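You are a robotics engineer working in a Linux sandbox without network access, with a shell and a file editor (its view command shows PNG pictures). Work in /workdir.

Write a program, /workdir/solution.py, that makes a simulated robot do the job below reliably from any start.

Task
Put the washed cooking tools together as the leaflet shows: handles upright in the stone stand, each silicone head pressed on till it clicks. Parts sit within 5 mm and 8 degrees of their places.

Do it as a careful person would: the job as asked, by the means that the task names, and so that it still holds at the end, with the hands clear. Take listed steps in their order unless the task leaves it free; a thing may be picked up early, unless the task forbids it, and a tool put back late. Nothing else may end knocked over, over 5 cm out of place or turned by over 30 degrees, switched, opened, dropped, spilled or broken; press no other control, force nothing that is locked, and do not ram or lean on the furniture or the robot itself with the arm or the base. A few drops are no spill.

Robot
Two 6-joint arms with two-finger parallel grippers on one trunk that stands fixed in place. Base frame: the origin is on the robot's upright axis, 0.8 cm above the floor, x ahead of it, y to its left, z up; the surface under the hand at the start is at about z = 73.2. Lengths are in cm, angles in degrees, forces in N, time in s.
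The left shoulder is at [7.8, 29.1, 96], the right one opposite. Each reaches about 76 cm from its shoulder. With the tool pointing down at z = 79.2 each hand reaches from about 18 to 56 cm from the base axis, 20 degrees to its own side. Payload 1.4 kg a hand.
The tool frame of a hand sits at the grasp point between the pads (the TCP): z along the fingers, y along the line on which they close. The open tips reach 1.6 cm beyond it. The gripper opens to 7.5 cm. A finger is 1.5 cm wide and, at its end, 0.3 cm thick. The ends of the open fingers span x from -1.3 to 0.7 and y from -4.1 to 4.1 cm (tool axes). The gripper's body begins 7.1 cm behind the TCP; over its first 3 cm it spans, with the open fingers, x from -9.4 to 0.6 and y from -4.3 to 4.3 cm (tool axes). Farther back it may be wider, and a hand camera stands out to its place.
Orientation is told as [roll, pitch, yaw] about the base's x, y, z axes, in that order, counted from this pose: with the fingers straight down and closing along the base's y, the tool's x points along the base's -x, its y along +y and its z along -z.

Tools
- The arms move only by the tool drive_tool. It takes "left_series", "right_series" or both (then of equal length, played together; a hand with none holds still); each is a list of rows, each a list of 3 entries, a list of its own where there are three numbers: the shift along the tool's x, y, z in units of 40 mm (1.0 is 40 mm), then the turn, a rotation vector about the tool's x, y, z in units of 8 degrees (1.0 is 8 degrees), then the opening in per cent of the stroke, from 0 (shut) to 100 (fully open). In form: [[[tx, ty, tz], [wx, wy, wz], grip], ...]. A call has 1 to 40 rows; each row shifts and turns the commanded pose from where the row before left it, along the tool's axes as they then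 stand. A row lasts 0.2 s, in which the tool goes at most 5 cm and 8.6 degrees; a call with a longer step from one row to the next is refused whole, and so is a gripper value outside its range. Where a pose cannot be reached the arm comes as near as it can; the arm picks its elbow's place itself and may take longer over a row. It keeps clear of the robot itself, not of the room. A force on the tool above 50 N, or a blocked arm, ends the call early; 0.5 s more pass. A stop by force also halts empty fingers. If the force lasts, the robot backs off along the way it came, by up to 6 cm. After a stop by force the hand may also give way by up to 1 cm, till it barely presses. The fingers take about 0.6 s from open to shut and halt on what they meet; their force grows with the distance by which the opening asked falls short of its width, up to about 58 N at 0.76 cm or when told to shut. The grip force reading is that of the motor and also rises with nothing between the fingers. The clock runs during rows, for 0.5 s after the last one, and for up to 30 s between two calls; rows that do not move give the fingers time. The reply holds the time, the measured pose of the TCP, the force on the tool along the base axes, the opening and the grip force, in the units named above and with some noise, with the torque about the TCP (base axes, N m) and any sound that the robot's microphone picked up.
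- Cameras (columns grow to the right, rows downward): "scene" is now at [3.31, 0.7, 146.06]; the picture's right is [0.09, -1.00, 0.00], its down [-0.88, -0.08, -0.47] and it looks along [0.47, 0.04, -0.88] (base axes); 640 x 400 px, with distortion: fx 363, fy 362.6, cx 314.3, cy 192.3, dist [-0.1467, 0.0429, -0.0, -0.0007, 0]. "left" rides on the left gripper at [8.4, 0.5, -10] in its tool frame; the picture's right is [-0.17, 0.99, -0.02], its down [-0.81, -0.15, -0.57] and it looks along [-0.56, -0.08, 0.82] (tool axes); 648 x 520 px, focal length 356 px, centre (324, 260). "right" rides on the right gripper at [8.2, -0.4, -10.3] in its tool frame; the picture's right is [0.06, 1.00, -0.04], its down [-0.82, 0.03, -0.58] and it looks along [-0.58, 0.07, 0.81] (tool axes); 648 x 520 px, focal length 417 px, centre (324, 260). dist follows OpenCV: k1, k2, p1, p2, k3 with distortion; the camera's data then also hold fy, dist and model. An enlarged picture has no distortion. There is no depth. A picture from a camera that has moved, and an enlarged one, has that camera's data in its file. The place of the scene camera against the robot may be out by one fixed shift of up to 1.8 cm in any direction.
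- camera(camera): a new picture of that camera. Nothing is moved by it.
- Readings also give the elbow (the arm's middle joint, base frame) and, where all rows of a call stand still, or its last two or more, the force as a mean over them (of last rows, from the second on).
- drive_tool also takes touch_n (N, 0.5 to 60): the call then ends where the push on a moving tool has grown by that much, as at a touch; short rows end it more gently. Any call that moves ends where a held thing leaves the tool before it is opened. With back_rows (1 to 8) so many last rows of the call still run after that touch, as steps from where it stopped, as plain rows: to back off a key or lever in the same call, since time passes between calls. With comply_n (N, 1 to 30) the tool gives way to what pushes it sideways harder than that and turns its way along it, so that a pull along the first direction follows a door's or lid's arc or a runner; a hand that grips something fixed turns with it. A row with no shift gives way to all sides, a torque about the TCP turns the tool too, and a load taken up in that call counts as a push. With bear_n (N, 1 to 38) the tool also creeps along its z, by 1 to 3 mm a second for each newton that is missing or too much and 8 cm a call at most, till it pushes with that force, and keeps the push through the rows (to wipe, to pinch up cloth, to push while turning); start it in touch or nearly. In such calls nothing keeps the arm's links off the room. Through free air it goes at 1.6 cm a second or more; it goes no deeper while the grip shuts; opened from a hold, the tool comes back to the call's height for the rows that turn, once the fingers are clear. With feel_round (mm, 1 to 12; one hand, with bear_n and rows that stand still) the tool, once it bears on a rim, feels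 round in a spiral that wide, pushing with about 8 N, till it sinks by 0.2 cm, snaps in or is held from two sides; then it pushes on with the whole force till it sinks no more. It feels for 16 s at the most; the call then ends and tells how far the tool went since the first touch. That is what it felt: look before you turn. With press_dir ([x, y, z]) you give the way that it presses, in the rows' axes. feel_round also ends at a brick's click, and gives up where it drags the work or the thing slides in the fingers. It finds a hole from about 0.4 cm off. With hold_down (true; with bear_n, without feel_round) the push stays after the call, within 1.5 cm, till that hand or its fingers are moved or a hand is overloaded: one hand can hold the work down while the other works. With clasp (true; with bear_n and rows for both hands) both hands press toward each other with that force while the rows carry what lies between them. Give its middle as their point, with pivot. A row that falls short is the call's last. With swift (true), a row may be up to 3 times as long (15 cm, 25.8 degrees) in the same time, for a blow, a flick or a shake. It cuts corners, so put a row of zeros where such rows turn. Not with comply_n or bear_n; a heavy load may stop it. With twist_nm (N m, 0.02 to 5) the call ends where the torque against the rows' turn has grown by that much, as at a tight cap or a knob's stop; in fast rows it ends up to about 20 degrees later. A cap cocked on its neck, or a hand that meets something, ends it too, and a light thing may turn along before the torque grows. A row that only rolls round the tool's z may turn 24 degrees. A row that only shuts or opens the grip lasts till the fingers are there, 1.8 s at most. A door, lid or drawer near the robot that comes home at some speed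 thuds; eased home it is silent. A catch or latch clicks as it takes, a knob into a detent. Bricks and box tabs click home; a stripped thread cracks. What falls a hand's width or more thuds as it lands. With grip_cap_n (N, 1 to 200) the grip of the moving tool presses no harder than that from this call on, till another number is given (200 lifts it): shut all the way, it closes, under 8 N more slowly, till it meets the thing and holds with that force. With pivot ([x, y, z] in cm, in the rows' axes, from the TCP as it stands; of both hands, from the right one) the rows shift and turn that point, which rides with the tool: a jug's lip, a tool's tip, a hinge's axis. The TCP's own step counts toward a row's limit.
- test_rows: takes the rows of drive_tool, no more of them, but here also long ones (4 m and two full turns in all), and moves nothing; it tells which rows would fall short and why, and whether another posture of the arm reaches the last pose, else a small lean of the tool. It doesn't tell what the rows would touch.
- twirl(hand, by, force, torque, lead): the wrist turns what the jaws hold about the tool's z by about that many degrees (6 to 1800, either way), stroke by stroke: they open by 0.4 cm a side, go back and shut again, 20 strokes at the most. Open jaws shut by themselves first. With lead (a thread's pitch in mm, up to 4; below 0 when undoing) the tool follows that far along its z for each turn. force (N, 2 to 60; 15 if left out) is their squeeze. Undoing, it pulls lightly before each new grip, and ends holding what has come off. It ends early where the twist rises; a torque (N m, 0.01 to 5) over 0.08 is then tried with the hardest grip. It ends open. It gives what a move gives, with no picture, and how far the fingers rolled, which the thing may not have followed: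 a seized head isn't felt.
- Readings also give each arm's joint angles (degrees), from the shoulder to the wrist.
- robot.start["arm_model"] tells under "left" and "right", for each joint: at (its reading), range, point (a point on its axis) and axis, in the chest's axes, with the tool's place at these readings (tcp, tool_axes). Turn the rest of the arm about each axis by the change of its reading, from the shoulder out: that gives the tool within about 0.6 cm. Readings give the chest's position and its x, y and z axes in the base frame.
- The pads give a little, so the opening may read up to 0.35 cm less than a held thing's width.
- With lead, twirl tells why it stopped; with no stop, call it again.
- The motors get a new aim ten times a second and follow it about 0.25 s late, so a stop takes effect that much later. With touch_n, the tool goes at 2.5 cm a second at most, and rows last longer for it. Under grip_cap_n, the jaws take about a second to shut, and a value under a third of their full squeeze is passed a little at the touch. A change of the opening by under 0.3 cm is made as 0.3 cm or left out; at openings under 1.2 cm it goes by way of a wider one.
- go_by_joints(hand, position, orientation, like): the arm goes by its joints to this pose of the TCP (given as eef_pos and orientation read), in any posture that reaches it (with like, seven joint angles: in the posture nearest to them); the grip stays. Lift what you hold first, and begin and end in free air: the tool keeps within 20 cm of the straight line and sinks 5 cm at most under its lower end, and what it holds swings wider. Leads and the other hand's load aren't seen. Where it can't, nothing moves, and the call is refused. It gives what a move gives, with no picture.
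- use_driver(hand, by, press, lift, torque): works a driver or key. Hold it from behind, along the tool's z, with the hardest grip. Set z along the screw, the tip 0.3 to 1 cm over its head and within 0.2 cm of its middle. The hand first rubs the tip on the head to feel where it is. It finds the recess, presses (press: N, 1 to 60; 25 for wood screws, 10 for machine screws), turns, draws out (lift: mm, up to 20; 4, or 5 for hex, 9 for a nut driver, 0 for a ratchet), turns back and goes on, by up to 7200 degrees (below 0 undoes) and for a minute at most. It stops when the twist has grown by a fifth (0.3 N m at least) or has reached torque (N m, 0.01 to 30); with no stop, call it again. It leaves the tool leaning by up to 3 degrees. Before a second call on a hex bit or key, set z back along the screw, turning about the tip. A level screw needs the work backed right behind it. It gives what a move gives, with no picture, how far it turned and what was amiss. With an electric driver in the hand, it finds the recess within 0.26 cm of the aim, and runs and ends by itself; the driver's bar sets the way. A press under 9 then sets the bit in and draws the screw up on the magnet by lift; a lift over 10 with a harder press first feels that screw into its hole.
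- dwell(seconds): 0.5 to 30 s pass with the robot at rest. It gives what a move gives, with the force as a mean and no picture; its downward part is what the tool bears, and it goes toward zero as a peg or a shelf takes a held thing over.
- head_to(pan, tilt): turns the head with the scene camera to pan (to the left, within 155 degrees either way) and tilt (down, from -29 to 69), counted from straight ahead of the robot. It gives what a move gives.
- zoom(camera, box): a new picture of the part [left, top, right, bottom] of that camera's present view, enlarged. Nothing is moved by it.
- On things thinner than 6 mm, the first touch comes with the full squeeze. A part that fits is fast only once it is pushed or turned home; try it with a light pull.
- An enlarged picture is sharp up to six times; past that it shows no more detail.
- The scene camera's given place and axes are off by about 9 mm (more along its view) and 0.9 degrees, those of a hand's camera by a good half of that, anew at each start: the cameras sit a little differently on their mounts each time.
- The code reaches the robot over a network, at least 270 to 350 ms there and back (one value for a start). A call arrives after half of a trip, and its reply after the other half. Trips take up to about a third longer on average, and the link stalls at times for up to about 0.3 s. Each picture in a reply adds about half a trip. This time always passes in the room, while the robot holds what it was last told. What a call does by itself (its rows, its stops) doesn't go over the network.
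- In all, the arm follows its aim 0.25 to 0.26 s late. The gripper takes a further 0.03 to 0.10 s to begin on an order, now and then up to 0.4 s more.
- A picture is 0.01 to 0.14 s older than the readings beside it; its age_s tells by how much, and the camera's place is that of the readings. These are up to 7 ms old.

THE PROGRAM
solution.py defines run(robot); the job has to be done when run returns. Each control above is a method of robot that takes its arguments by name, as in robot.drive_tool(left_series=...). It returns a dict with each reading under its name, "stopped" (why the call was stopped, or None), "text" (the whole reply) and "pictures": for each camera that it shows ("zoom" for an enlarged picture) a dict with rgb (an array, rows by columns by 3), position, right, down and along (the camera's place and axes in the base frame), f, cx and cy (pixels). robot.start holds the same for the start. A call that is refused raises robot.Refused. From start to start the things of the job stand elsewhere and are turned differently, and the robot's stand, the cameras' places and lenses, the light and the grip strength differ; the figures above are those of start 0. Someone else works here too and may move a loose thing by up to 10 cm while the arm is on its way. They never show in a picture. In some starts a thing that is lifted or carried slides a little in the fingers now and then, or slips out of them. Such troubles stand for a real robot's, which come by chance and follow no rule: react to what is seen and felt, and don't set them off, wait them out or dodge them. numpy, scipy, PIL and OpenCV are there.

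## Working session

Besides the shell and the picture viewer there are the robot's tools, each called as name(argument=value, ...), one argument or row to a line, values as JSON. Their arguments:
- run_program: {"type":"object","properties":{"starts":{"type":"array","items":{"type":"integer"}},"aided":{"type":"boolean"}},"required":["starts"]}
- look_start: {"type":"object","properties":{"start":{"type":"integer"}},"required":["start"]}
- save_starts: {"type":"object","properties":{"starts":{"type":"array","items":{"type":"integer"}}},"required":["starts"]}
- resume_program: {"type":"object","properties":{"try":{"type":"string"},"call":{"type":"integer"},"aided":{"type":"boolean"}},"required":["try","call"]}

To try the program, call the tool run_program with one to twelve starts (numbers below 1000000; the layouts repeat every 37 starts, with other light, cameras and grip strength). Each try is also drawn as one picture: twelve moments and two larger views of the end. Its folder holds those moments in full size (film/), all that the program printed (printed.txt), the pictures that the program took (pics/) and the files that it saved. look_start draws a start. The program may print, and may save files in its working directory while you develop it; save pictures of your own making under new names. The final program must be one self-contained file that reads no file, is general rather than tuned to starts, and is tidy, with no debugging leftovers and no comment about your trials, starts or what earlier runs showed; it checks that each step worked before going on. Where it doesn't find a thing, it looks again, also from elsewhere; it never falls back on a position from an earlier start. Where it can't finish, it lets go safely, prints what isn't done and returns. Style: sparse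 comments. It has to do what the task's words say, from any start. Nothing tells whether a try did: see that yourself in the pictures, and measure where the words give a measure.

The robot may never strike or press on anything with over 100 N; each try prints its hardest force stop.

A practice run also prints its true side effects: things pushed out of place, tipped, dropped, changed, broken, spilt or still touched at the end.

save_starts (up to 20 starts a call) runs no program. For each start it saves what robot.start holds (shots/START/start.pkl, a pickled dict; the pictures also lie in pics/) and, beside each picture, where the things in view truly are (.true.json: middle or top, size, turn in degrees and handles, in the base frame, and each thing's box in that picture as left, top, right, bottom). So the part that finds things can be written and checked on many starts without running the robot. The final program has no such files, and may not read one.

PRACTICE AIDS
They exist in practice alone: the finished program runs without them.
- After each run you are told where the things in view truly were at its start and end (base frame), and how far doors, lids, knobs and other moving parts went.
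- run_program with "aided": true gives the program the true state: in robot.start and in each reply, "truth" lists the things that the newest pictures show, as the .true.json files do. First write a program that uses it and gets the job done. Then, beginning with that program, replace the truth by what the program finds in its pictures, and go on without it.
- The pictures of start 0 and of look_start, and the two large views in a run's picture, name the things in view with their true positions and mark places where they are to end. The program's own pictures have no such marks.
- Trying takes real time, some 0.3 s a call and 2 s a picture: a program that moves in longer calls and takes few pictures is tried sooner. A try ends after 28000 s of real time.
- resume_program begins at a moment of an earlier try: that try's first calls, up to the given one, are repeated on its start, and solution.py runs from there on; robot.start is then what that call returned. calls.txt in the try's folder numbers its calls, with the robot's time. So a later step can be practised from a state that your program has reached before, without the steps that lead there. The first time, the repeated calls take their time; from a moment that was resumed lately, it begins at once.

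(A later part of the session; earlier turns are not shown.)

View /workdir/view/m.png

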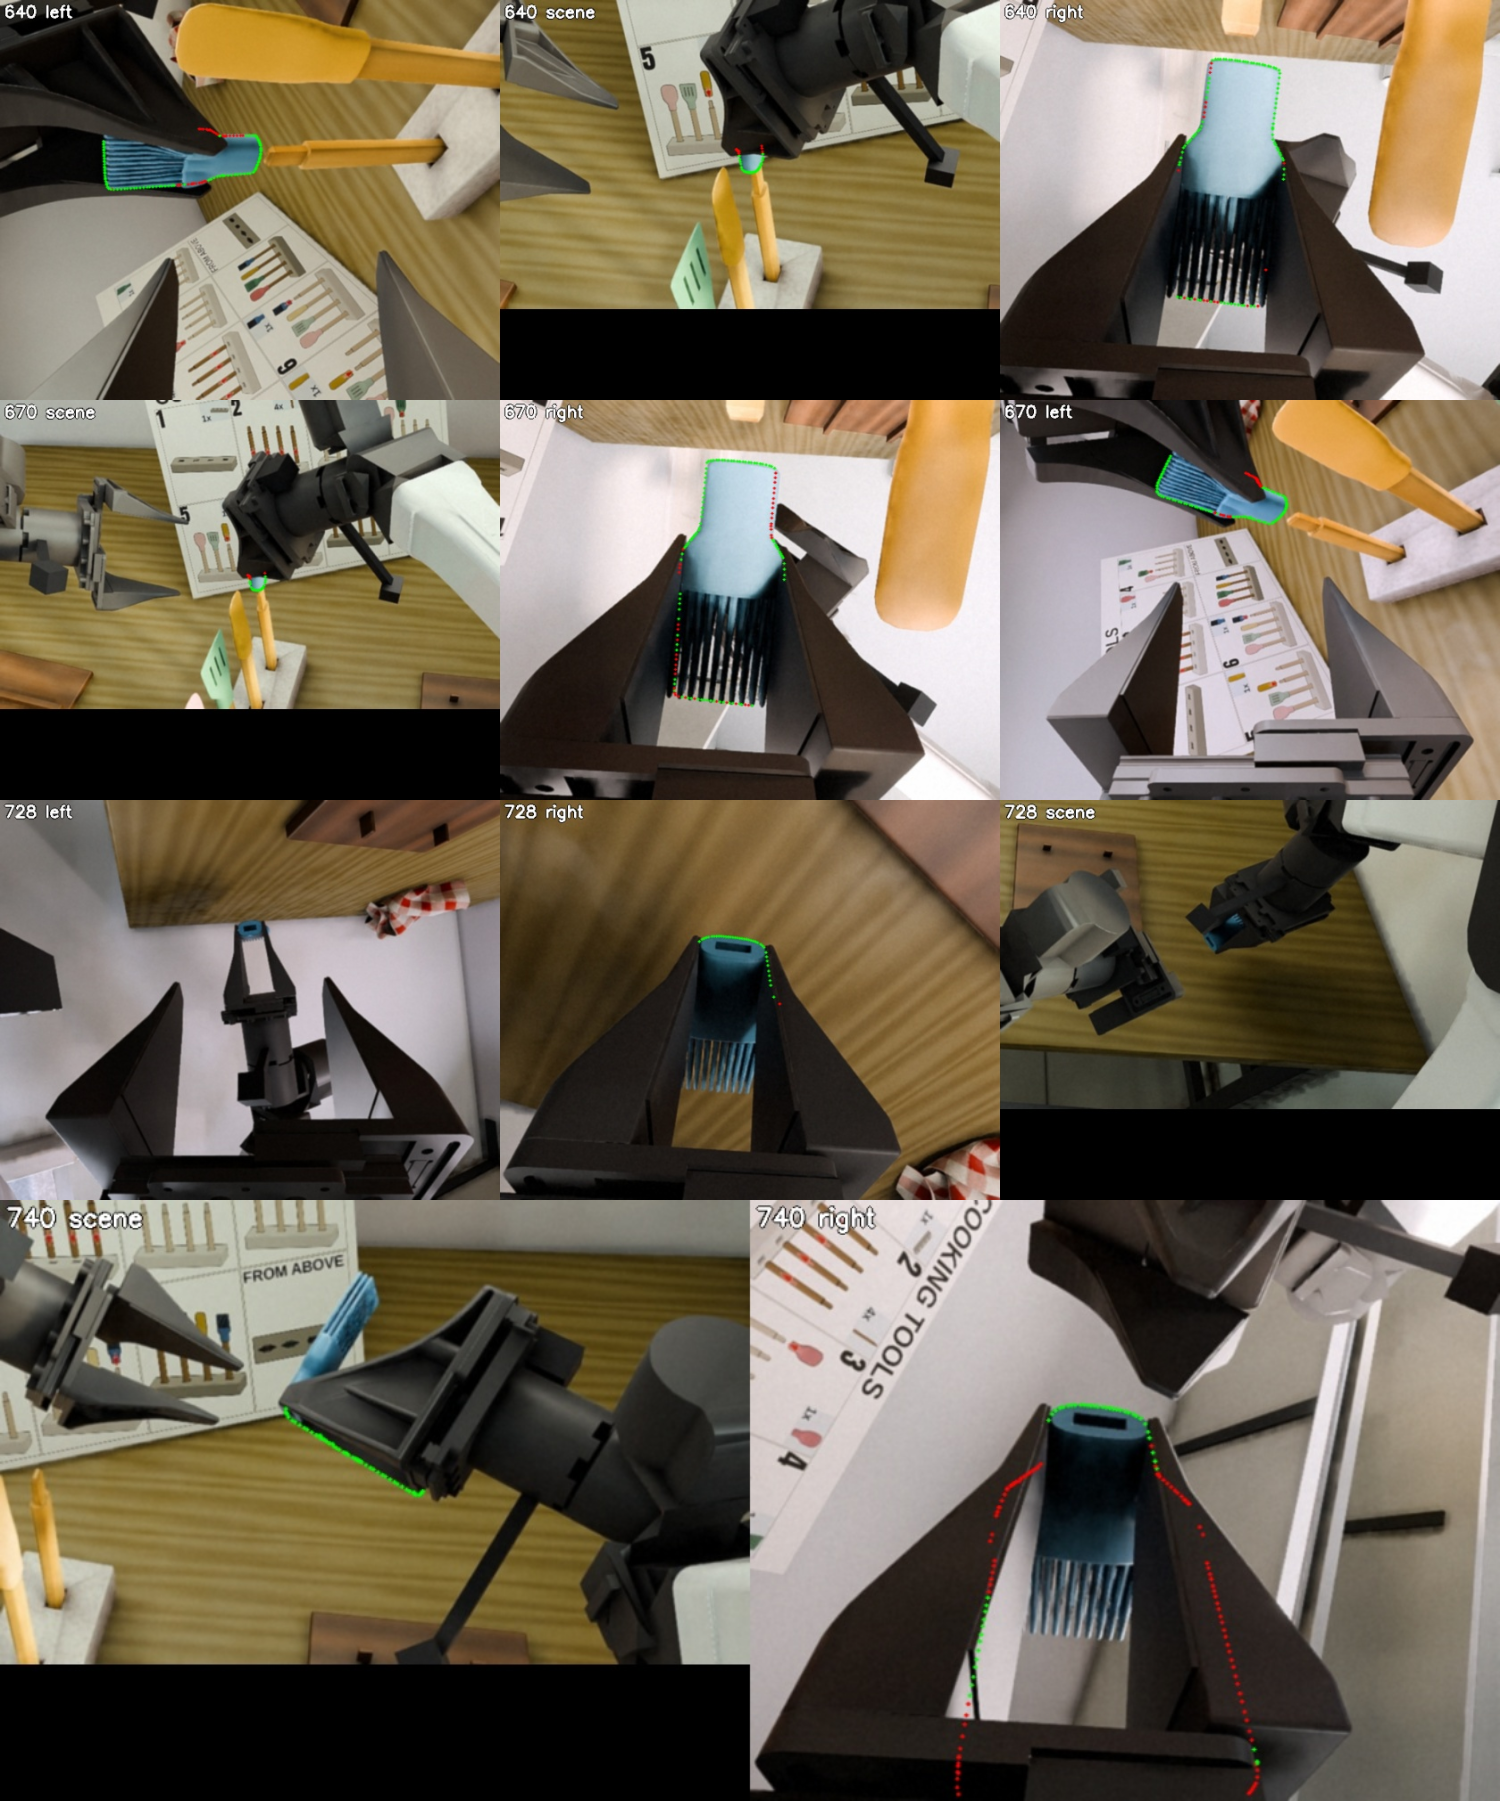

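```bash
cd /workdir && wc -l src/*.py && cat src/scout.py
```

```text
   174 src/find.py
   378 src/job.py
   163 src/kin.py
   165 src/rig.py
   222 src/route.py
   212 src/scout.py
   162 src/shapes.py
   168 src/space.py
   118 src/view.py
   292 src/world.py
  2054 total
from route import *

# ---- Keeping track of things ----

TILES = [(46, 2), (43, 40), (43, -34)]
XS, YS = range(26, 75, 12), range(-54, 67, 12)


class Scout:
    def __init__(self, rig):
        self.rig, self.world, self.moved = rig, rig.world, []

    def middle(self, name):
        return self.world.place(name)[:3, 3]

    def tour(self, hand, targets, count, floor=13.0):
        """Pictures of some points by a hand's camera, from unlike sides and in unlike postures."""
        world, stops = self.world, []

        def cost(q, lines):
            fresh = np.min([norm(unit(lines) - side).clip(0, 0.8) + 0.02 * norm((q - p) * SWING).clip(0, 55)
                            for p, side in stops] + [np.full(len(q), 2.0)], 0)
            way = norm((q - world.joints[hand]) * SWING)
            return 0.04 * norm(lines) + 3 * (unit(lines)[:, 2] + 0.72).clip(0) + 0.013 * way - fresh

        views = []
        for _ in range(count):
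            q = viewpoint(world, hand, targets, 24, cost, floor)
            if q is not None:
                self.rig.travel(hand, q, floor)
                stops.append((q, unit(targets.mean(0) - self.rig.lens(hand)[:3, 3])))
                views.append(self.rig.look(hand))
        return views

    def glance(self, ahead=0):
        return [view for x, y in TILES for view in self.rig.looks(["scene"], (x + ahead, y, TABLE_GUESS + 2), 20)]

    def overviews(self):
        """Sets of pictures of the whole table: from the head, from the hands, from the head turned another way."""
        for pan, tilt, ahead in ((4, 53, 0), (-4, 48, 12)):
            self.rig.park(floor=13)
            self.rig.turn_head(pan, tilt)
            yield self.glance(ahead)
            for hand, side in SIDE.items():
                self.rig.park(floor=13)
                places = grid([45 + ahead], [8 * side, 36 * side], TABLE_GUESS + 8)
                yield [view for place in places for view in self.tour(hand, place[None], 1, 20)]

    def close_ups(self, points, count):
        hand = min(SIDE, key=lambda hand: 20 * bool(self.world.held(hand)) - SIDE[hand] * points[:, 1].mean())
        self.rig.park(OTHER[hand], floor=13)
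        return self.tour(hand, points, count)

    def find_stand(self, *at_hand):
        world = self.world
        for views in itertools.chain(at_hand, self.overviews()):
            if "stand" in world.holder:
                old = world.place("stand")
                places = grid(old[0, 3] + [-6, 6], old[1, 3] + [-6, 6], old[2, 3])
                turns, cm = turn(UP, np.arange(-60, 61, 3)) @ old[:3, :3], [0.8, 0.8, 0.05]
                guesses = distinct(scan(world, views, "stand", turns, places, 8), 8)
            else:
                guesses, cm = [T for view in views for T in stand_guesses(world, view)], 1.5
            found = best_fit(world, views, "stand", guesses, cm, [0.05, 0.05, 2], 0.55)
            if found and measure(world, views, "stand", 0.55):
                return views
        raise Trouble("the stand is not in sight")

    def find_leaflet(self):
        """Gives a picture that shows the leaflet, if there is one."""
        for side in (0, 20, -20):
            view = self.rig.look("scene", self.middle("stand") + [27, side, 9], 32)
            if view and spot_leaflet(self.world, view) and measure(self.world, [view], "leaflet", 0.45):
                return view
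        return None

    def find_parts(self, names):
        """Searches for parts in one set of pictures after another, asking a little less of the fit each time."""
        world = self.world
        for least, views in zip((0.82, 0.8, 0.76, 0.72, 0.68, 0.65), self.overviews()):
            for name in names:
                world.forget(name)
            for _, alike in itertools.groupby(names, lambda name: SHAPES[name].colour):
                spot_parts(world, views, list(alike), XS, YS)
            rough = [name for name in names if name in world.holder]
            while rough:
                group = [name for name in rough if norm(self.middle(name) - self.middle(rough[0])) < 25]
                rough, points = [name for name in rough if name not in group], np.array([self.middle(n) for n in group])
                close = views + self.close_ups(points, 3)
                for name in group:
                    pin_down(world, close, name, least)
                if "board" not in world.holder and sum(name in HEADS and name in world.holder for name in group) > 1:
                    spot_board(world, close, points.mean(0))
            names = [name for name in names if name not in world.holder]
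            if not names:
                return

    def survey(self):
        """Finds everything, learns the arms' errors on the stand, and gives what the leaflet says."""
        world, rig = self.world, self.rig
        for hand in SIDE:
            measure(world, [rig.plain[hand]], hand, 0.5)
        balance_white(world, self.find_stand()[0])
        leaflet = self.find_leaflet() or next(filter(None, (self.find_leaflet() for _ in self.overviews())), None)
        if not leaflet:
            raise Trouble("the leaflet is not in sight")
        plan = read_leaflet(world, leaflet)
        for hand in SIDE:
            for view in self.tour(hand, apply(world.place("stand"), SHAPES["stand"].holes), 5):
                if measure(world, [view], "stand", 0.55):
                    balance_white(world, view)
            rig.park(hand, floor=13)
        self.find_parts(PARTS)
        return plan

    def catch_up(self):
        """Checks all that is not in a hand, and finds again what is not at its place."""
        world, views = self.world, self.glance() + self.rig.looks(["scene"], self.middle("stand") + 8 * UP, 20)
        if "stand" in self.moved or not self.confirm(views, "stand"):
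            views = self.find_stand(views)
        missed = [name for name in PARTS
                  if name in world.lying() and (name in self.moved or not self.confirm(views, name))]
        self.moved = []
        for name in missed:
            if not (world.holder.get(name) and self.confirm(self.close_ups(self.middle(name)[None], 2), name, 1, 0.5)):
                world.forget(name)
        lost = [name for name in PARTS if name not in world.holder]
        if lost:
            self.find_parts(lost)

    def miss(self, *names):
        self.moved += names
        raise Trouble("not where it was: " + ", ".join(names))

    def loosen(self, name, amount=1.0):
        """Allows for what a thing may have done since it was last seen: slide, rock in its seat or slip in the hand."""
        world = self.world
        if world.holder[name] in SIDE:
            covariance = spread([0.25, 0.02, 0.25], [0.5, 3, 0.5], inv(world.value[name]))
        elif world.holder[name]:
            covariance = spread(0.02, 0.7, shift(foot(world, name)))
        else:
            covariance = spread(0.15, 1.5) if name in PARTS else spread([0.2, 0.2, 0], [0, 0, 0.8])
        world.blur(name, covariance * amount ** 2)
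        if world.holder[name] in HANDLES:
            self.loosen(world.holder[name], amount)

    def confirm(self, views, name, amount=0.3, least=0.65):
        """Measures a thing again; false if it should show in the views and does not."""
        for more, needed in ((amount, 0.8), (1.5, 0.75), (4, least)):
            before = self.world.P.copy()
            self.loosen(name, more)
            fit = fair_fit(self.world, views, name)
            if fit.quality >= needed:
                fit.accept()
                return True
            self.world.P = before
            if fit.count < 45:
                return True
        return False

    def review(self, views, point, radius):
        """Checks the things that lie free near a point."""
        world = self.world
        near = [name for name, holder in world.holder.items()
                if not holder and box_gaps(np.append(point, radius)[None], world.boxes([name]))[0] < 0]
        gone = [name for name in near if not self.confirm(views, name, least=0.62)]
        if "board" in gone:
            spot_board(world, views, self.middle("board"))
        if "leaflet" in gone:
            self.find_leaflet()
        if set(gone) - {"board", "leaflet"}:
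            self.miss(*gone)

    def watch(self, hand, targets, across, shun=None):
        """Brings a hand's camera to see some points from the side, square to a direction."""
        def cost(q, lines):
            way = norm((q - self.world.joints[hand]) * SWING)
            steep = (-unit(lines)[:, 2] - 0.55).clip(0)
            return 0.035 * norm(lines) + 1.5 * (unit(lines) @ unit(across)) ** 2 + 2.5 * steep + 0.002 * way

        q = viewpoint(self.world, hand, targets, 20, cost, shun=shun)
        if q is not None:
            self.rig.travel(hand, q)

    def check_hold(self, name, amount=1.0, point=None):
        """Measures a part in the hand with all three cameras, and gives their pictures."""
        world, rig = self.world, self.rig
        hand, point = world.holder[name], self.middle(name) if point is None else point
        views = [rig.look(hand)] + rig.looks(["scene", OTHER[hand]], point, 12)
        if not self.confirm(views, name, amount, 0.7):
            self.search_hand(name)
            raise Trouble(f"{name} has slid in the fingers")
        return views

    def search_hand(self, name):
        world, rig = self.world, self.rig
        hand, held = world.holder[name], world.value[name]
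        T, closing = world.place(hand), abs(held[1, :3])
        guesses = [pose(turn(LEFT, angle)) @ held @ shift(UP * slide)
                   for angle in range(-90, 91, 15) for slide in (-1.5, 0, 1.5)]
        rig.park(OTHER[hand])
        for across in (T[:3, 2], T[:3, 0]):
            self.watch(OTHER[hand], np.array([self.middle(name), T[:3, 3] + 2 * T[:3, 2]]), across)
            views = [rig.look(OTHER[hand]), rig.look(hand)] + rig.looks(["scene"], T[:3, 3], 16)
            if self.confirm(views, name, 1, 0.75):
                return
            if best_fit(world, views, name, guesses, 0.7 - 0.5 * closing, 3 + 5 * closing, 0.55, hand):
                world.put(name, world.value[name], 0.1, 1, hand)
                if self.confirm(views, name):
                    return
                world.put(name, held, 0.1, 2, hand)
```

```bash
cd /workdir && cat src/find.py && cat dev/c5.py
```

```text
from rig import *

# ---- Finding things ----

FLAT = turn(AHEAD, 90)
# Places on the leaflet's face, in mm from its top left corner.
STEP_ICONS = [(295, 35), (397, 35), (93, 161), (195, 161)]
FINISHED_ROW = [(230, 186), (250, 189), (270, 192), (290, 198)]


def on_level(world, view, pixels, height):
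    lens = world.eye(view)[0]
    rays = view.rays(pixels) @ lens[:3, :3].T
    return lens[:3, 3] + rays * (height - lens[2, 3]) / np.minimum(rays[..., 2:], -0.01)


def fair_fit(world, views, name):
    """The fit to all views, taken in either order, or to all but one in which the thing does not stand out."""
    fit = Fit(world, views, name)
    if len(fit.sights) > 1 and fit.score() < 0.88:
        fit = max(fit, Fit(world, views[::-1], name), key=Fit.score)
    if len(fit.sights) < 3 or min(fit.qualities) > 0.5:
        return fit
    fewer = Fit(world, [s.view for n, s in enumerate(fit.sights) if n != np.argmin(fit.qualities)], name)
    fewer.quality -= 0.1
    return fewer if min(fewer.qualities) > 0.75 and fewer.quality > fit.quality else fit


def measure(world, views, name, least=0.65, share=0.0):
    fit = fair_fit(world, views, name)
    good = fit.quality >= least and fit.share >= share
    if good:
        fit.accept()
    return good


def crowded(world, name, T):
    """Whether a part at this pose would lie inside another thing."""
    others = world.boxes(other for other in world.holder if other not in (name, "board"))
    return name in PARTS and (box_gaps(carry(T, SHAPES[name].spheres[::3] * world.scale), others) < -0.2).mean() > 0.3


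def best_fit(world, views, name, guesses, cm, degrees, least, holder=None):
    """Tries each guess and puts the thing where it fits best, if that is good enough."""
    trial, tried = copy.deepcopy(world), []
    for guess in guesses:
        trial.put(name, guess, cm, degrees, holder)
        fit = Fit(trial, views, name)
        if fit.score() >= least and (holder or not crowded(world, name, fit.pose)):
            tried.append((fit.score(), fit.pose))
    if tried:
        world.put(name, max(tried, key=lambda entry: entry[0])[1], cm, degrees, holder)
    return bool(tried)


def stand_guesses(world, view):
    """Poses at which four dark spots lie evenly in a row on grey."""
    plain = cv2.morphologyEx(view.rgb, cv2.MORPH_CLOSE, np.ones((int(view.f / 22) | 1,) * 2))
    dark = (view.rgb.mean(2) < 0.6 * plain.mean(2)) & (likeness(plain, chroma(plain) / 2, "grey") > 0.5)
    _, _, stats, centres = cv2.connectedComponentsWithStats(np.uint8(dark))
    spots = on_level(world, view, centres[1:][stats[1:, 4] > (view.f / 140) ** 2], TABLE_GUESS + STAND_HEIGHT)
    rows = []
    for a, b in itertools.combinations(spots, 2):
        if 0.82 < norm(a - b) / (3 * PITCH) < 1.18:
            miss = max(norm(spots - a - (b - a) * share).min() for share in (1 / 3, 2 / 3))
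            rows.append((miss, pose(turn(UP, np.degrees(np.arctan2(*(b - a)[1::-1])) % 180 - 180), (a + b) / 2)))
    return [T for miss, T in sorted(rows, key=lambda row: row[0])[:8] if miss < 0.8]


def balance_white(world, view):
    top = np.array([[x, y, 0] for x in np.linspace(-13, 13, 14) for y in (-2.4, 2.4)]) * world.scale
    pixels = view.project(apply(inv(world.eye(view)[0]) @ world.place("stand"), top))
    world.cast[view.camera][:] = np.median(chroma(sample(view.rgb, pixels[None])[0]), 0) - [0.02, 0.05]


def scan(world, views, name, turns, places, reach):
    """Slides a thing's outline, turned in each way, about each place; gives poses, the best first."""
    shape, found = SHAPES[name], []
    size = np.diag([world.size(shape)] * 3 + [1])
    backs = [inv(world.eye(view)[0]) for view in views]
    seen = np.array([apply(back, places) for back in backs])
    room = np.array([(view.size / 2 - abs(view.project(p) - view.size / 2)).min(1) / view.f * p[:, 2].clip(0)
                     for view, p in zip(views, seen)])
    for n, view in enumerate(views):
        mine = np.flatnonzero((room.argmax(0) == n) & (room[n] > 0))
        if not len(mine):
            continue
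        maps = EdgeMaps(view, shape.colour, max(1, round(view.f / np.median(seen[n, mine, 2]) * shape.grain)))
        for i, R in itertools.product(mine, turns):
            M = backs[n] @ pose(R, places[i]) @ size
            points, normals = shape.contour(view, M)
            few = thin_out(normals, 48)
            if len(few) > 30:
                scores, shifts = maps.slide(view.project(apply(M, points[few])), normals[few], reach * view.f / M[2, 3])
                square = scores.reshape(-1, round(len(scores) ** 0.5))
                peaks = np.flatnonzero((square >= cv2.dilate(square, np.ones((9, 9)))) & (square > 0.15))
                peaks = peaks[np.argsort(-scores[peaks])[:4]]
                spots = on_level(world, view, view.project(seen[n, i]) + shifts[peaks], places[i][2])
                found += [(score, pose(R, spot)) for score, spot in zip(scores[peaks], spots)]
    return sorted(found, key=lambda entry: -entry[0])


def grid(xs, ys, height):
    return np.array([[x, y, height] for x in xs for y in ys], float)


def distinct(found, count):
    kept = []
    for _, T in found[:400]:
        if len(kept) < count and all(cm > 1.5 or degrees > 25 for cm, degrees in (apart(T, other) for other in kept)):
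            kept.append(T)
    return kept


def spot_leaflet(world, view):
    places = grid((62, 74, 86), range(-30, 31, 15), world.table + SHEET[0, 2])
    found = scan(world, [view], "leaflet", turn(UP, np.arange(-130, -49, 4)), places, 9)
    return best_fit(world, [view], "leaflet", distinct(found, 8), [1.5, 1.5, 0.1], [0.5, 0.1, 4], 0.45)


def read_leaflet(world, view):
    """The heads in the order of the steps 3 to 6, and in their order along the finished stand."""
    corners = view.project(apply(inv(world.eye(view)[0]) @ world.place("leaflet"), SHEET))
    flatten = cv2.getPerspectiveTransform(np.float32(corners), np.float32((SQUARE[:, :2] + 1) * [210, 141]))
    sheet = cv2.warpPerspective(view.rgb, flatten, (420, 282))
    cast = np.median(chroma(sheet).reshape(-1, 2), 0)
    strength, orders = norm(chroma(sheet) - cast).clip(0, 0.6), list(itertools.permutations(HEADS))
    likes = {name: cv2.blur(likeness(sheet, cast, name) * strength, (13, 25)) for name in HEADS}
    return [max(orders, key=lambda order: sum(likes[name][y, x] for name, (x, y) in zip(order, spots)))
            for spots in (STEP_ICONS, FINISHED_ROW)]


def spot_board(world, views, near):
    places = grid(near[0] + [-6, 6], near[1] + [-6, 6], world.table + BOARD_HEIGHT * world.scale)
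    found = scan(world, views[:3], "board", turn(UP, np.arange(0, 90, 3)), places, 7)
    if best_fit(world, views, "board", distinct(found, 5), [0.7, 0.7, 0.1], [0.1, 0.1, 3], 0.5):
        measure(world, views, "board", 0.5)


def spot_parts(world, views, names, xs, ys):
    """Rough poses of parts of one kind, from their outlines."""
    shape, yaws = SHAPES[names[0]], turn(UP, np.arange(0, 360, 15))
    if names[0] in HANDLES:
        found = scan(world, views, names[0], turn(UP, np.arange(0, 180, 3)) @ FLAT, grid(xs, ys, world.table + 2), 7)
    else:
        lying = np.concatenate([yaws @ FLAT, yaws @ FLAT @ turn(UP, 90)])
        found = scan(world, views, names[0], lying, grid(xs, ys, world.table + 1.6), 7)
        found += scan(world, views, names[0], yaws[:12], grid(xs, ys, world.table + 1 + shape.length / 2), 7)
    found.sort(key=lambda entry: -entry[0])
    for name in names:
        free = [(score, T) for score, T in found[:600] if not crowded(world, name, T)]
        guesses = [T @ pose(turn(LEFT, flip)) for T in distinct(free, 14) for flip in (0, 180)[:1 + (T[2, 2] < 0.5)]]
        best_fit(world, views, name, guesses, 0.5, [4, 4, 10], 0.45)


def pin_down(world, views, name, least):
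    """Refines a rough pose from several sides, trying each end and each face up, level first and then aslant."""
    T = world.place(name)
    if T[2, 2] > 0.7:
        upright = pose(turn(UP, np.degrees(np.arctan2(T[1, 0], T[0, 0]))), T[:3, 3])
        rounds, degrees = [upright @ pose(turn(UP, np.arange(0, 180, 30)))], [1.5, 1.5, 12]
    else:
        level = pose(turn(UP, np.degrees(np.arctan2(T[0, 2], -T[1, 2]))) @ FLAT, T[:3, 3])
        rolls, degrees = ((0, 90), [4, 3, 2]) if name in HANDLES else (range(0, 180, 30), [7, 6, 12])
        rounds = [[level @ pose(turn(AHEAD, slant) @ turn(LEFT, flip) @ turn(UP, roll), LEFT * abs(slant) / 12)
                   for slant in slants for flip in (0, 180) for roll in rolls] for slants in ((0,), (-40, -17, 17, 40))]
    for guesses in rounds:
        if best_fit(world, views, name, guesses, 0.8, degrees, 0.4):
            if name in HANDLES:
                best_fit(world, views, name, world.place(name) @ pose(turn(LEFT, [0, 180])), 0.3, 1, 0.4)
                world.put(name, world.place(name), 0.8, degrees)
            if measure(world, views, name, least, 0.45):
                return
    world.forget(name)
"""replay the survey; pickle world and views before each arm's calibration"""
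import sys,pickle,os,copy
own='/workdir/old/v'+sys.argv[1][:3];sys.path[:0]=[own]
import job,scout,find,wrap,numpy as np
from job import *
t0=Scout.tour;cases=[]
def tour(s,hand,targets,count,*a):
    v=t0(s,hand,targets,count,*a)
    if count==5:
        cases.append(copy.deepcopy((s.world,hand,v)))
        print('C',sys.argv[1],hand,' '.join('%.2f/%.0f'%(f.quality,f.surprise) for f in (Fit(s.world,[x],'stand') for x in v)),flush=True)
        if len(cases)==2:
            if len(sys.argv)>2: pickle.dump(cases,open(f'/workdir/view/cal_{sys.argv[1]}.pkl','wb'))
            os._exit(0)
    return v
Scout.tour=tour
d='/workdir/view/rp_'+sys.argv[1];os.makedirs(d,exist_ok=True)
wrap.go(None,d,f'/workdir/runs/{sys.argv[1]}/log.pkl',None,False)
```

```bash
cd /workdir && cat src/world.py
```

```text
from view import *

# ---- What is known: one Kalman filter over the robot's errors and the things' poses ----

SLACK = np.diag([0.1, 0.1, 0.1, 0.25, 0.25, 0.25]) ** 2
LINK_SHARES = np.vstack([np.linspace(np.eye(7)[a], np.eye(7)[b], n) for a, b, n in ((1, 2, 5), (3, 4, 7), (5, 6, 3))])
LINK_RADII = np.array([5, 4.5, 4.5, 4.5, 5.5, 5, 4.2, 3.8, 3.8, 3.8, 3.8, 4.4, 3.6, 3.6, 3.6])[:, None]


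class World:
    def __init__(self, start):
        self.value, self.index, self.P = {}, {}, np.zeros((0, 0))
        self.holder, self.joints, self.opening, self.gripped = {}, {}, {}, {}
        self.cast = {camera: np.zeros(2) for camera in ("scene", *SIDE)}
        self.assume("scale", np.ones(1), np.diag([0.05]) ** 2)
        self.assume("scene", np.eye(4), spread([1.2, 1.2, 1.8], 0.8))
        for hand in SIDE:
            mount = inv(read_pose(start, hand)) @ camera_pose(start["pictures"][hand])
            self.assume((hand, "eye"), mount, spread(0.4, 0.35))
            self.assume((hand, "offset"), np.zeros(6), np.diag([0.7, 0.7, 0.7, 2.3, 2.3, 2.8]) ** 2)
            self.assume((hand, "base"), np.zeros(3), np.eye(3))
            self.assume((hand, "sag"), np.array([0.035, 0.08]), np.diag([0.04, 0.25]) ** 2)
            self.assume((hand, "slack"), np.zeros(6), SLACK)
            self.joints[hand], self.opening[hand] = ik(hand, read_pose(start, hand)), start[hand + "_gripper_width"]

    def assume(self, key, value, covariance):
        if key not in self.index:
            self.index[key] = slice(len(self.P), len(self.P) + len(covariance))
            self.P = block_diag(self.P, covariance)
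        at = self.index[key]
        self.value[key], self.P[at], self.P[:, at] = value, 0.0, 0.0
        self.P[at, at] = covariance

    def put(self, name, T, cm, degrees, holder=None, pivot=np.eye(4)):
        """Takes a thing to be at a pose on its holder, give or take so much along and about the pivot's axes."""
        self.holder[name] = holder
        self.assume(name, T, spread(cm, degrees, pivot))

    def blur(self, key, covariance):
        self.P[self.index[key], self.index[key]] += covariance

    def read(self, reply):
        for hand in SIDE:
            q, at = ik(hand, read_pose(reply, hand)), self.index[hand, "slack"]
            kept = np.exp(-norm(q - self.joints[hand]) / 60)
            self.value[hand, "slack"] = self.value[hand, "slack"] * kept
            self.P[at] *= kept
            self.P[:, at] *= kept
            self.blur((hand, "slack"), SLACK * (1 - kept ** 2))
            self.joints[hand], self.opening[hand] = q, reply[hand + "_gripper_width"]

    @property
    def scale(self):
        return self.value["scale"][0]

    @property
    def table(self):
        return self.value["stand"][2, 3] - STAND_HEIGHT * self.scale

    def size(self, shape):
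        return self.scale if shape.scaled else 1.0

    def shape(self, name, view):
        """What a hand or thing looks like in a view: silicone gives in the grip."""
        if name in SIDE:
            return Fingers(view.opening[name])
        shape, hand = copy.copy(SHAPES[name]), self.holder[name]
        if name in HEADS and hand in SIDE:
            squash = np.clip(1 - (view.opening[hand] + 0.13) / (0.97 * self.gripped[hand]), 0, 1 / 3)
            shape.vertices = shape.vertices * (1 - squash * self.value[name][1, :3] ** 2)
        return shape

    def joint_error(self, hand, q, fresh=True):
        """True less read joint angles, and how they depend on the state."""
        terms = {"offset": np.eye(6), "slack": np.eye(6) * fresh,
                 "sag": weight_torques(hand, q)[:, None] * np.repeat(np.eye(2), 3, 0)}
        J = np.zeros((6, len(self.P)))
        for key, term in terms.items():
            J[:, self.index[hand, key]] = term
        return sum(term @ self.value[hand, key] for key, term in terms.items()), J

    def frame(self, name, view=None):
        """Pose of a hand or thing, and how it depends on the state."""
        if name in SIDE:
            q = (view or self).joints[name]
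            error, J = self.joint_error(name, q, norm(q - self.joints[name]) < 2)
            J = jacobian(name, q + error, -self.value[name, "base"]) @ J
            J[:3, self.index[name, "base"]] = np.eye(3)
            return shift(self.value[name, "base"]) @ fk(name, q + error), J
        if name is None:
            return np.eye(4), np.zeros((6, len(self.P)))
        return self.mounted(name, *self.frame(self.holder[name], view))

    def mounted(self, key, T, J):
        J[:, self.index[key]] = adjoint(T @ self.value[key])
        return T @ self.value[key], J

    def eye(self, view):
        if view.camera in SIDE:
            return self.mounted((view.camera, "eye"), *self.frame(view.camera, view))
        return self.mounted("scene", view.nominal, np.zeros((6, len(self.P))))

    def place(self, name):
        return self.frame(name)[0]

    def ground(self, name, T):
        """How high above the table a part's lowest point is at this pose."""
        return apply(T, SHAPES[name].vertices * self.scale)[:, 2].min() - self.table

    def doubt(self, name, other, point):
        """The level direction in which a point is least sure between two things, as long as the deviation."""
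        J = (adjoint(shift(-point)) @ (self.frame(name)[1] - self.frame(other)[1]))[:2]
        variances, directions = np.linalg.eigh(J @ self.P @ J.T)
        return np.append(directions[:, 1], 0) * np.sqrt(variances[1])

    def hand_to(self, name, holder):
        """From now on the thing moves with that hand or thing, or with none."""
        (T, J), (base, base_J), at = self.frame(name), self.frame(holder), self.index[name]
        F = np.eye(len(self.P))
        F[at] = adjoint(inv(T)) @ (J - base_J)
        self.value[name], self.holder[name], self.P = inv(base) @ T, holder, F @ self.P @ F.T

    def forget(self, name):
        for rider in [thing for thing, holder in self.holder.items() if holder == name]:
            self.forget(rider)
        self.holder.pop(name, None)

    def lying(self):
        return [name for name, holder in self.holder.items() if holder not in SIDE]

    def held(self, hand):
        return next((name for name, holder in self.holder.items() if holder == hand), None)

    def correct(self, step):
        for key, at in self.index.items():
            if self.value[key].ndim == 1:
                self.value[key] = self.value[key] + step[at]
                continue
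            self.value[key], A = self.value[key] @ nudge(step[at]), adjoint(inv(nudge(step[at])))
            self.P[at] = A @ self.P[at]
            self.P[:, at] = self.P[:, at] @ A.T

    def gripper(self, hand, opening=None):
        return gripper_spheres(self.opening[hand] if opening is None else opening, self.value[hand, "eye"][:3, 3])

    def reach(self, hand, T):
        """Joint readings at which the tool truly has these poses, but for sag and slack."""
        return ik(hand, shift(-self.value[hand, "base"]) @ T) - self.value[hand, "offset"]

    def spheres(self, hand, q, on_tool):
        points, _, T = links(hand, q + self.value[hand, "offset"])
        centres = LINK_SHARES @ points
        arm = np.concatenate([centres, np.broadcast_to(LINK_RADII, centres.shape[:-1] + (1,))], -1)
        return np.concatenate([arm, carry(T, on_tool)], -2) + np.append(self.value[hand, "base"], 0)

    def boxes(self, names):
        """Poses and half sizes of these things' boxes."""
        poses, halves = [np.zeros((0, 4, 4))], [np.zeros((0, 3))]
        for name in names:
            boxes = SHAPES[name].boxes * self.size(SHAPES[name])
            poses.append(self.place(name) @ shift(boxes[:, 0]))
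            halves.append(boxes[:, 1])
        return np.concatenate(poses), np.concatenate(halves)


def hidden(lens, points, spheres, boxes):
    """Which points a sphere or box hides from the lens."""
    rays, centres = points - lens, spheres[:, :3] - lens
    along, lengths = rays @ centres.T, dot(rays, rays)[:, None]
    t = np.clip(along / lengths, 0, 1)
    behind = (dot(centres, centres) - 2 * t * along + t * t * lengths < (spheres[:, 3] + 0.25) ** 2).any(1)
    back, halves = inv(boxes[0]), boxes[1][:, None] + 0.08
    origin = apply(back, lens[None])
    way = apply(back, points) - origin + 1e-9
    near, far = (-np.sign(way) * halves - origin) / way, (np.sign(way) * halves - origin) / way
    return behind | (near.max(2).clip(0) < far.min(2).clip(None, 1)).any(0)


class Sight:
    """A thing's outline in one view, as it depends on seven corrections: shift, turn and size."""

    def __init__(self, world, view, name):
        self.view, self.shape = view, world.shape(name, view)
        (self.lens, lens_J), (T, J) = world.eye(view), world.frame(name, view)
        self.M, self.size = inv(self.lens) @ T, world.size(self.shape)
        self.B = np.vstack([adjoint(inv(T)) @ (J - lens_J), np.eye(1, len(world.P)) * self.shape.scaled])
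        self.noise = block_diag(spread(0.02, 0.15), (0.01 if isinstance(self.shape, Part) else 0.003) ** 2)
        if view.camera in SIDE and norm(view.joints[view.camera] - world.joints[view.camera]) >= 2:
            A = adjoint(inv(T)) @ jacobian(view.camera, view.joints[view.camera])
            self.noise[:6, :6] += A @ SLACK @ A.T
        self.spheres = np.vstack([world.spheres(hand, view.joints[hand], world.gripper(hand, view.opening[hand])[
            2 * len(FINGER_SPHERES) * (hand == name):-5 if hand == view.camera else None]) for hand in SIDE])
        self.boxes = world.boxes(thing for thing in world.holder if thing not in (name, "board", "leaflet"))
        self.trace(np.zeros(7))

    def trace(self, d):
        M, size = self.M @ nudge(d), self.size + d[6]
        points, normals = self.shape.contour(self.view, M @ np.diag([size, size, size, 1]))
        few = thin_out(normals, min(170, len(normals) // 2))
        keep = few[~hidden(self.lens[:3, 3], apply(self.lens @ M, points[few] * size), self.spheres, self.boxes)]
        self.points, self.normals, self.at, self.whole = points[keep], normals[keep], d.copy(), len(few)
        arms = self.points @ M[:3, :3].T
        seen = arms * size + M[:3, 3]
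        moves = np.concatenate([np.broadcast_to(self.M[:3, :3].T, (len(keep), 3, 3)),
                                np.cross(M[:3, :3].T, arms[:, None] * size), arms[:, None]], 1)
        self.pixels, self.zoom = self.view.project(seen), self.view.f / seen[:, 2]
        self.D = (moves[..., :2] - moves[..., 2:] * (seen[:, :2] / seen[:, 2:])[:, None]) * self.zoom[:, None, None]
        self.A = dot(self.D, self.normals[:, None])

    def sweep(self, C):
        """Coarse search over the outline's shift and its likeliest change of form; gives offsets and their grain."""
        mean = self.D.mean(0)
        root = np.linalg.cholesky(C)
        form = np.einsum("nkc,kj->ncj", self.D - mean, root).reshape(-1, 7)
        _, sizes, modes = np.linalg.svd(form / np.sqrt(len(self.D)), full_matrices=False)
        mode = root @ modes[0]
        rest = mean.T @ (C - np.outer(mode, mode)) @ mean + np.eye(2)
        reach = min(3.5 * np.sqrt(np.linalg.eigvalsh(rest)[1]), 250)
        shrink = int(np.clip(max(reach / 30, min(sizes[1], self.zoom.mean() / 4)), 2, 8))
        maps, few, best = EdgeMaps(self.view, self.shape.colour, shrink), slice(None, None, len(self.D) // 70 + 1), []
        count = int(min(3 * sizes[0] / shrink, 8))
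        for amount in np.arange(-count, count + 1) * 3 / max(count, 1):
            moved = np.einsum("nkc,k->nc", self.D, mode * amount)
            scores, shifts = maps.slide((self.pixels + moved)[few], self.normals[few], reach)
            scores = scores - 0.006 * (amount ** 2 + dot(shifts @ inv(rest), shifts))
            best.append((scores.max(), dot(moved + shifts[scores.argmax()], self.normals)))
        return max(best, key=lambda found: found[0])[1], shrink


class Fit:
    """The pose of one thing that best suits its outlines in some views."""

    def __init__(self, world, views, name, rounds=5):
        self.world, self.quality, self.qualities, self.surprise = world, 0.0, [], 0.0
        sights = [Sight(world, view, name) for view in views]
        self.sights = [s for s in sights if len(s.points) >= 20]
        self.count = sum(len(s.points) for s in self.sights)
        self.share = self.count / (1 + sum(s.whole for s in sights))
        if not self.sights:
            return
        self.B = np.vstack([s.B for s in self.sights])
        self.S = self.B @ world.P @ self.B.T + block_diag(*[s.noise for s in self.sights])
        self.slots = [slice(7 * i, 7 * i + 7) for i in range(len(self.sights))]
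        self.d, self.C = np.zeros(len(self.S)), self.S
        grains = [self.locate(s, at) for s, at in zip(self.sights, self.slots)]
        for n in range(rounds):
            self.refine([3 * grain * 0.6 ** n for grain in grains])
        self.surprise, self.gain = self.d @ inv(self.S) @ self.d, world.P @ self.B.T @ inv(self.S)
        self.quality = np.average(self.qualities, weights=[len(s.points) + 1 for s in self.sights])
        self.pose = None if name in SIDE else world.value[name] @ nudge(self.gain[world.index[name]] @ self.d)
        if name in PARTS and not world.holder[name]:
            self.quality *= ramp(world.ground(name, self.pose), -1.5, -0.7)

    def locate(self, s, at):
        if self.d[at].any():
            s.trace(self.d[at])
        if len(s.points) < 10 or dot(s.A @ self.C[at, at], s.A).max() < 6:
            return 2
        offsets, grain = s.sweep(self.C[at, at])
        H, g, weight = np.zeros_like(self.S), np.zeros(len(self.S)), 10 / len(offsets) / grain ** 2
        H[at, at], g[at] = weight * s.A.T @ s.A, weight * s.A.T @ offsets
        self.C = inv(inv(self.C) + H)
        self.d = self.d + self.C @ g
        return grain

    def refine(self, reaches):
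        found, self.qualities = [], [0.0] * len(self.sights)
        for n, (s, at, reach) in enumerate(zip(self.sights, self.slots, reaches)):
            s.trace(self.d[at])
            if len(s.points) >= 10:
                sigma = np.hypot(0.5, 0.025 * s.zoom)
                offsets, clear = s.view.edges(s.shape.colour, s.pixels, s.normals, max(reach, 3.5 * sigma.mean(), 3))
                found.append((n, s, at, offsets + s.A @ s.at, clear, sigma, np.maximum(sigma, reach / 5)))
        for _ in range(3):
            H, g = inv(self.S), np.zeros(len(self.S))
            for n, s, at, target, clear, sigma, width in found:
                miss = target - s.A @ self.d[at]
                weights = clear / (1 + (miss / width / 3) ** 2) ** 2 / width ** 2 * min(1, 40 / len(miss))
                H[at, at] += s.A.T @ (s.A * weights[:, None])
                g[at] += s.A.T @ (weights * target)
                s.agreement = ramp(clear, 0.1, 0.5) * ramp(abs(miss) / sigma, 3.5, 2)
                self.qualities[n] = s.agreement.mean()
            self.C = inv(H)
            self.d = self.C @ g

    def score(self):
        return self.quality * ramp(self.count, -100, 60) - 0.002 * self.surprise

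    def accept(self):
        P = self.world.P - self.gain @ (self.S - self.C) @ self.gain.T
        self.world.P = (P + P.T) / 2
        self.world.correct(self.gain @ self.d)
```

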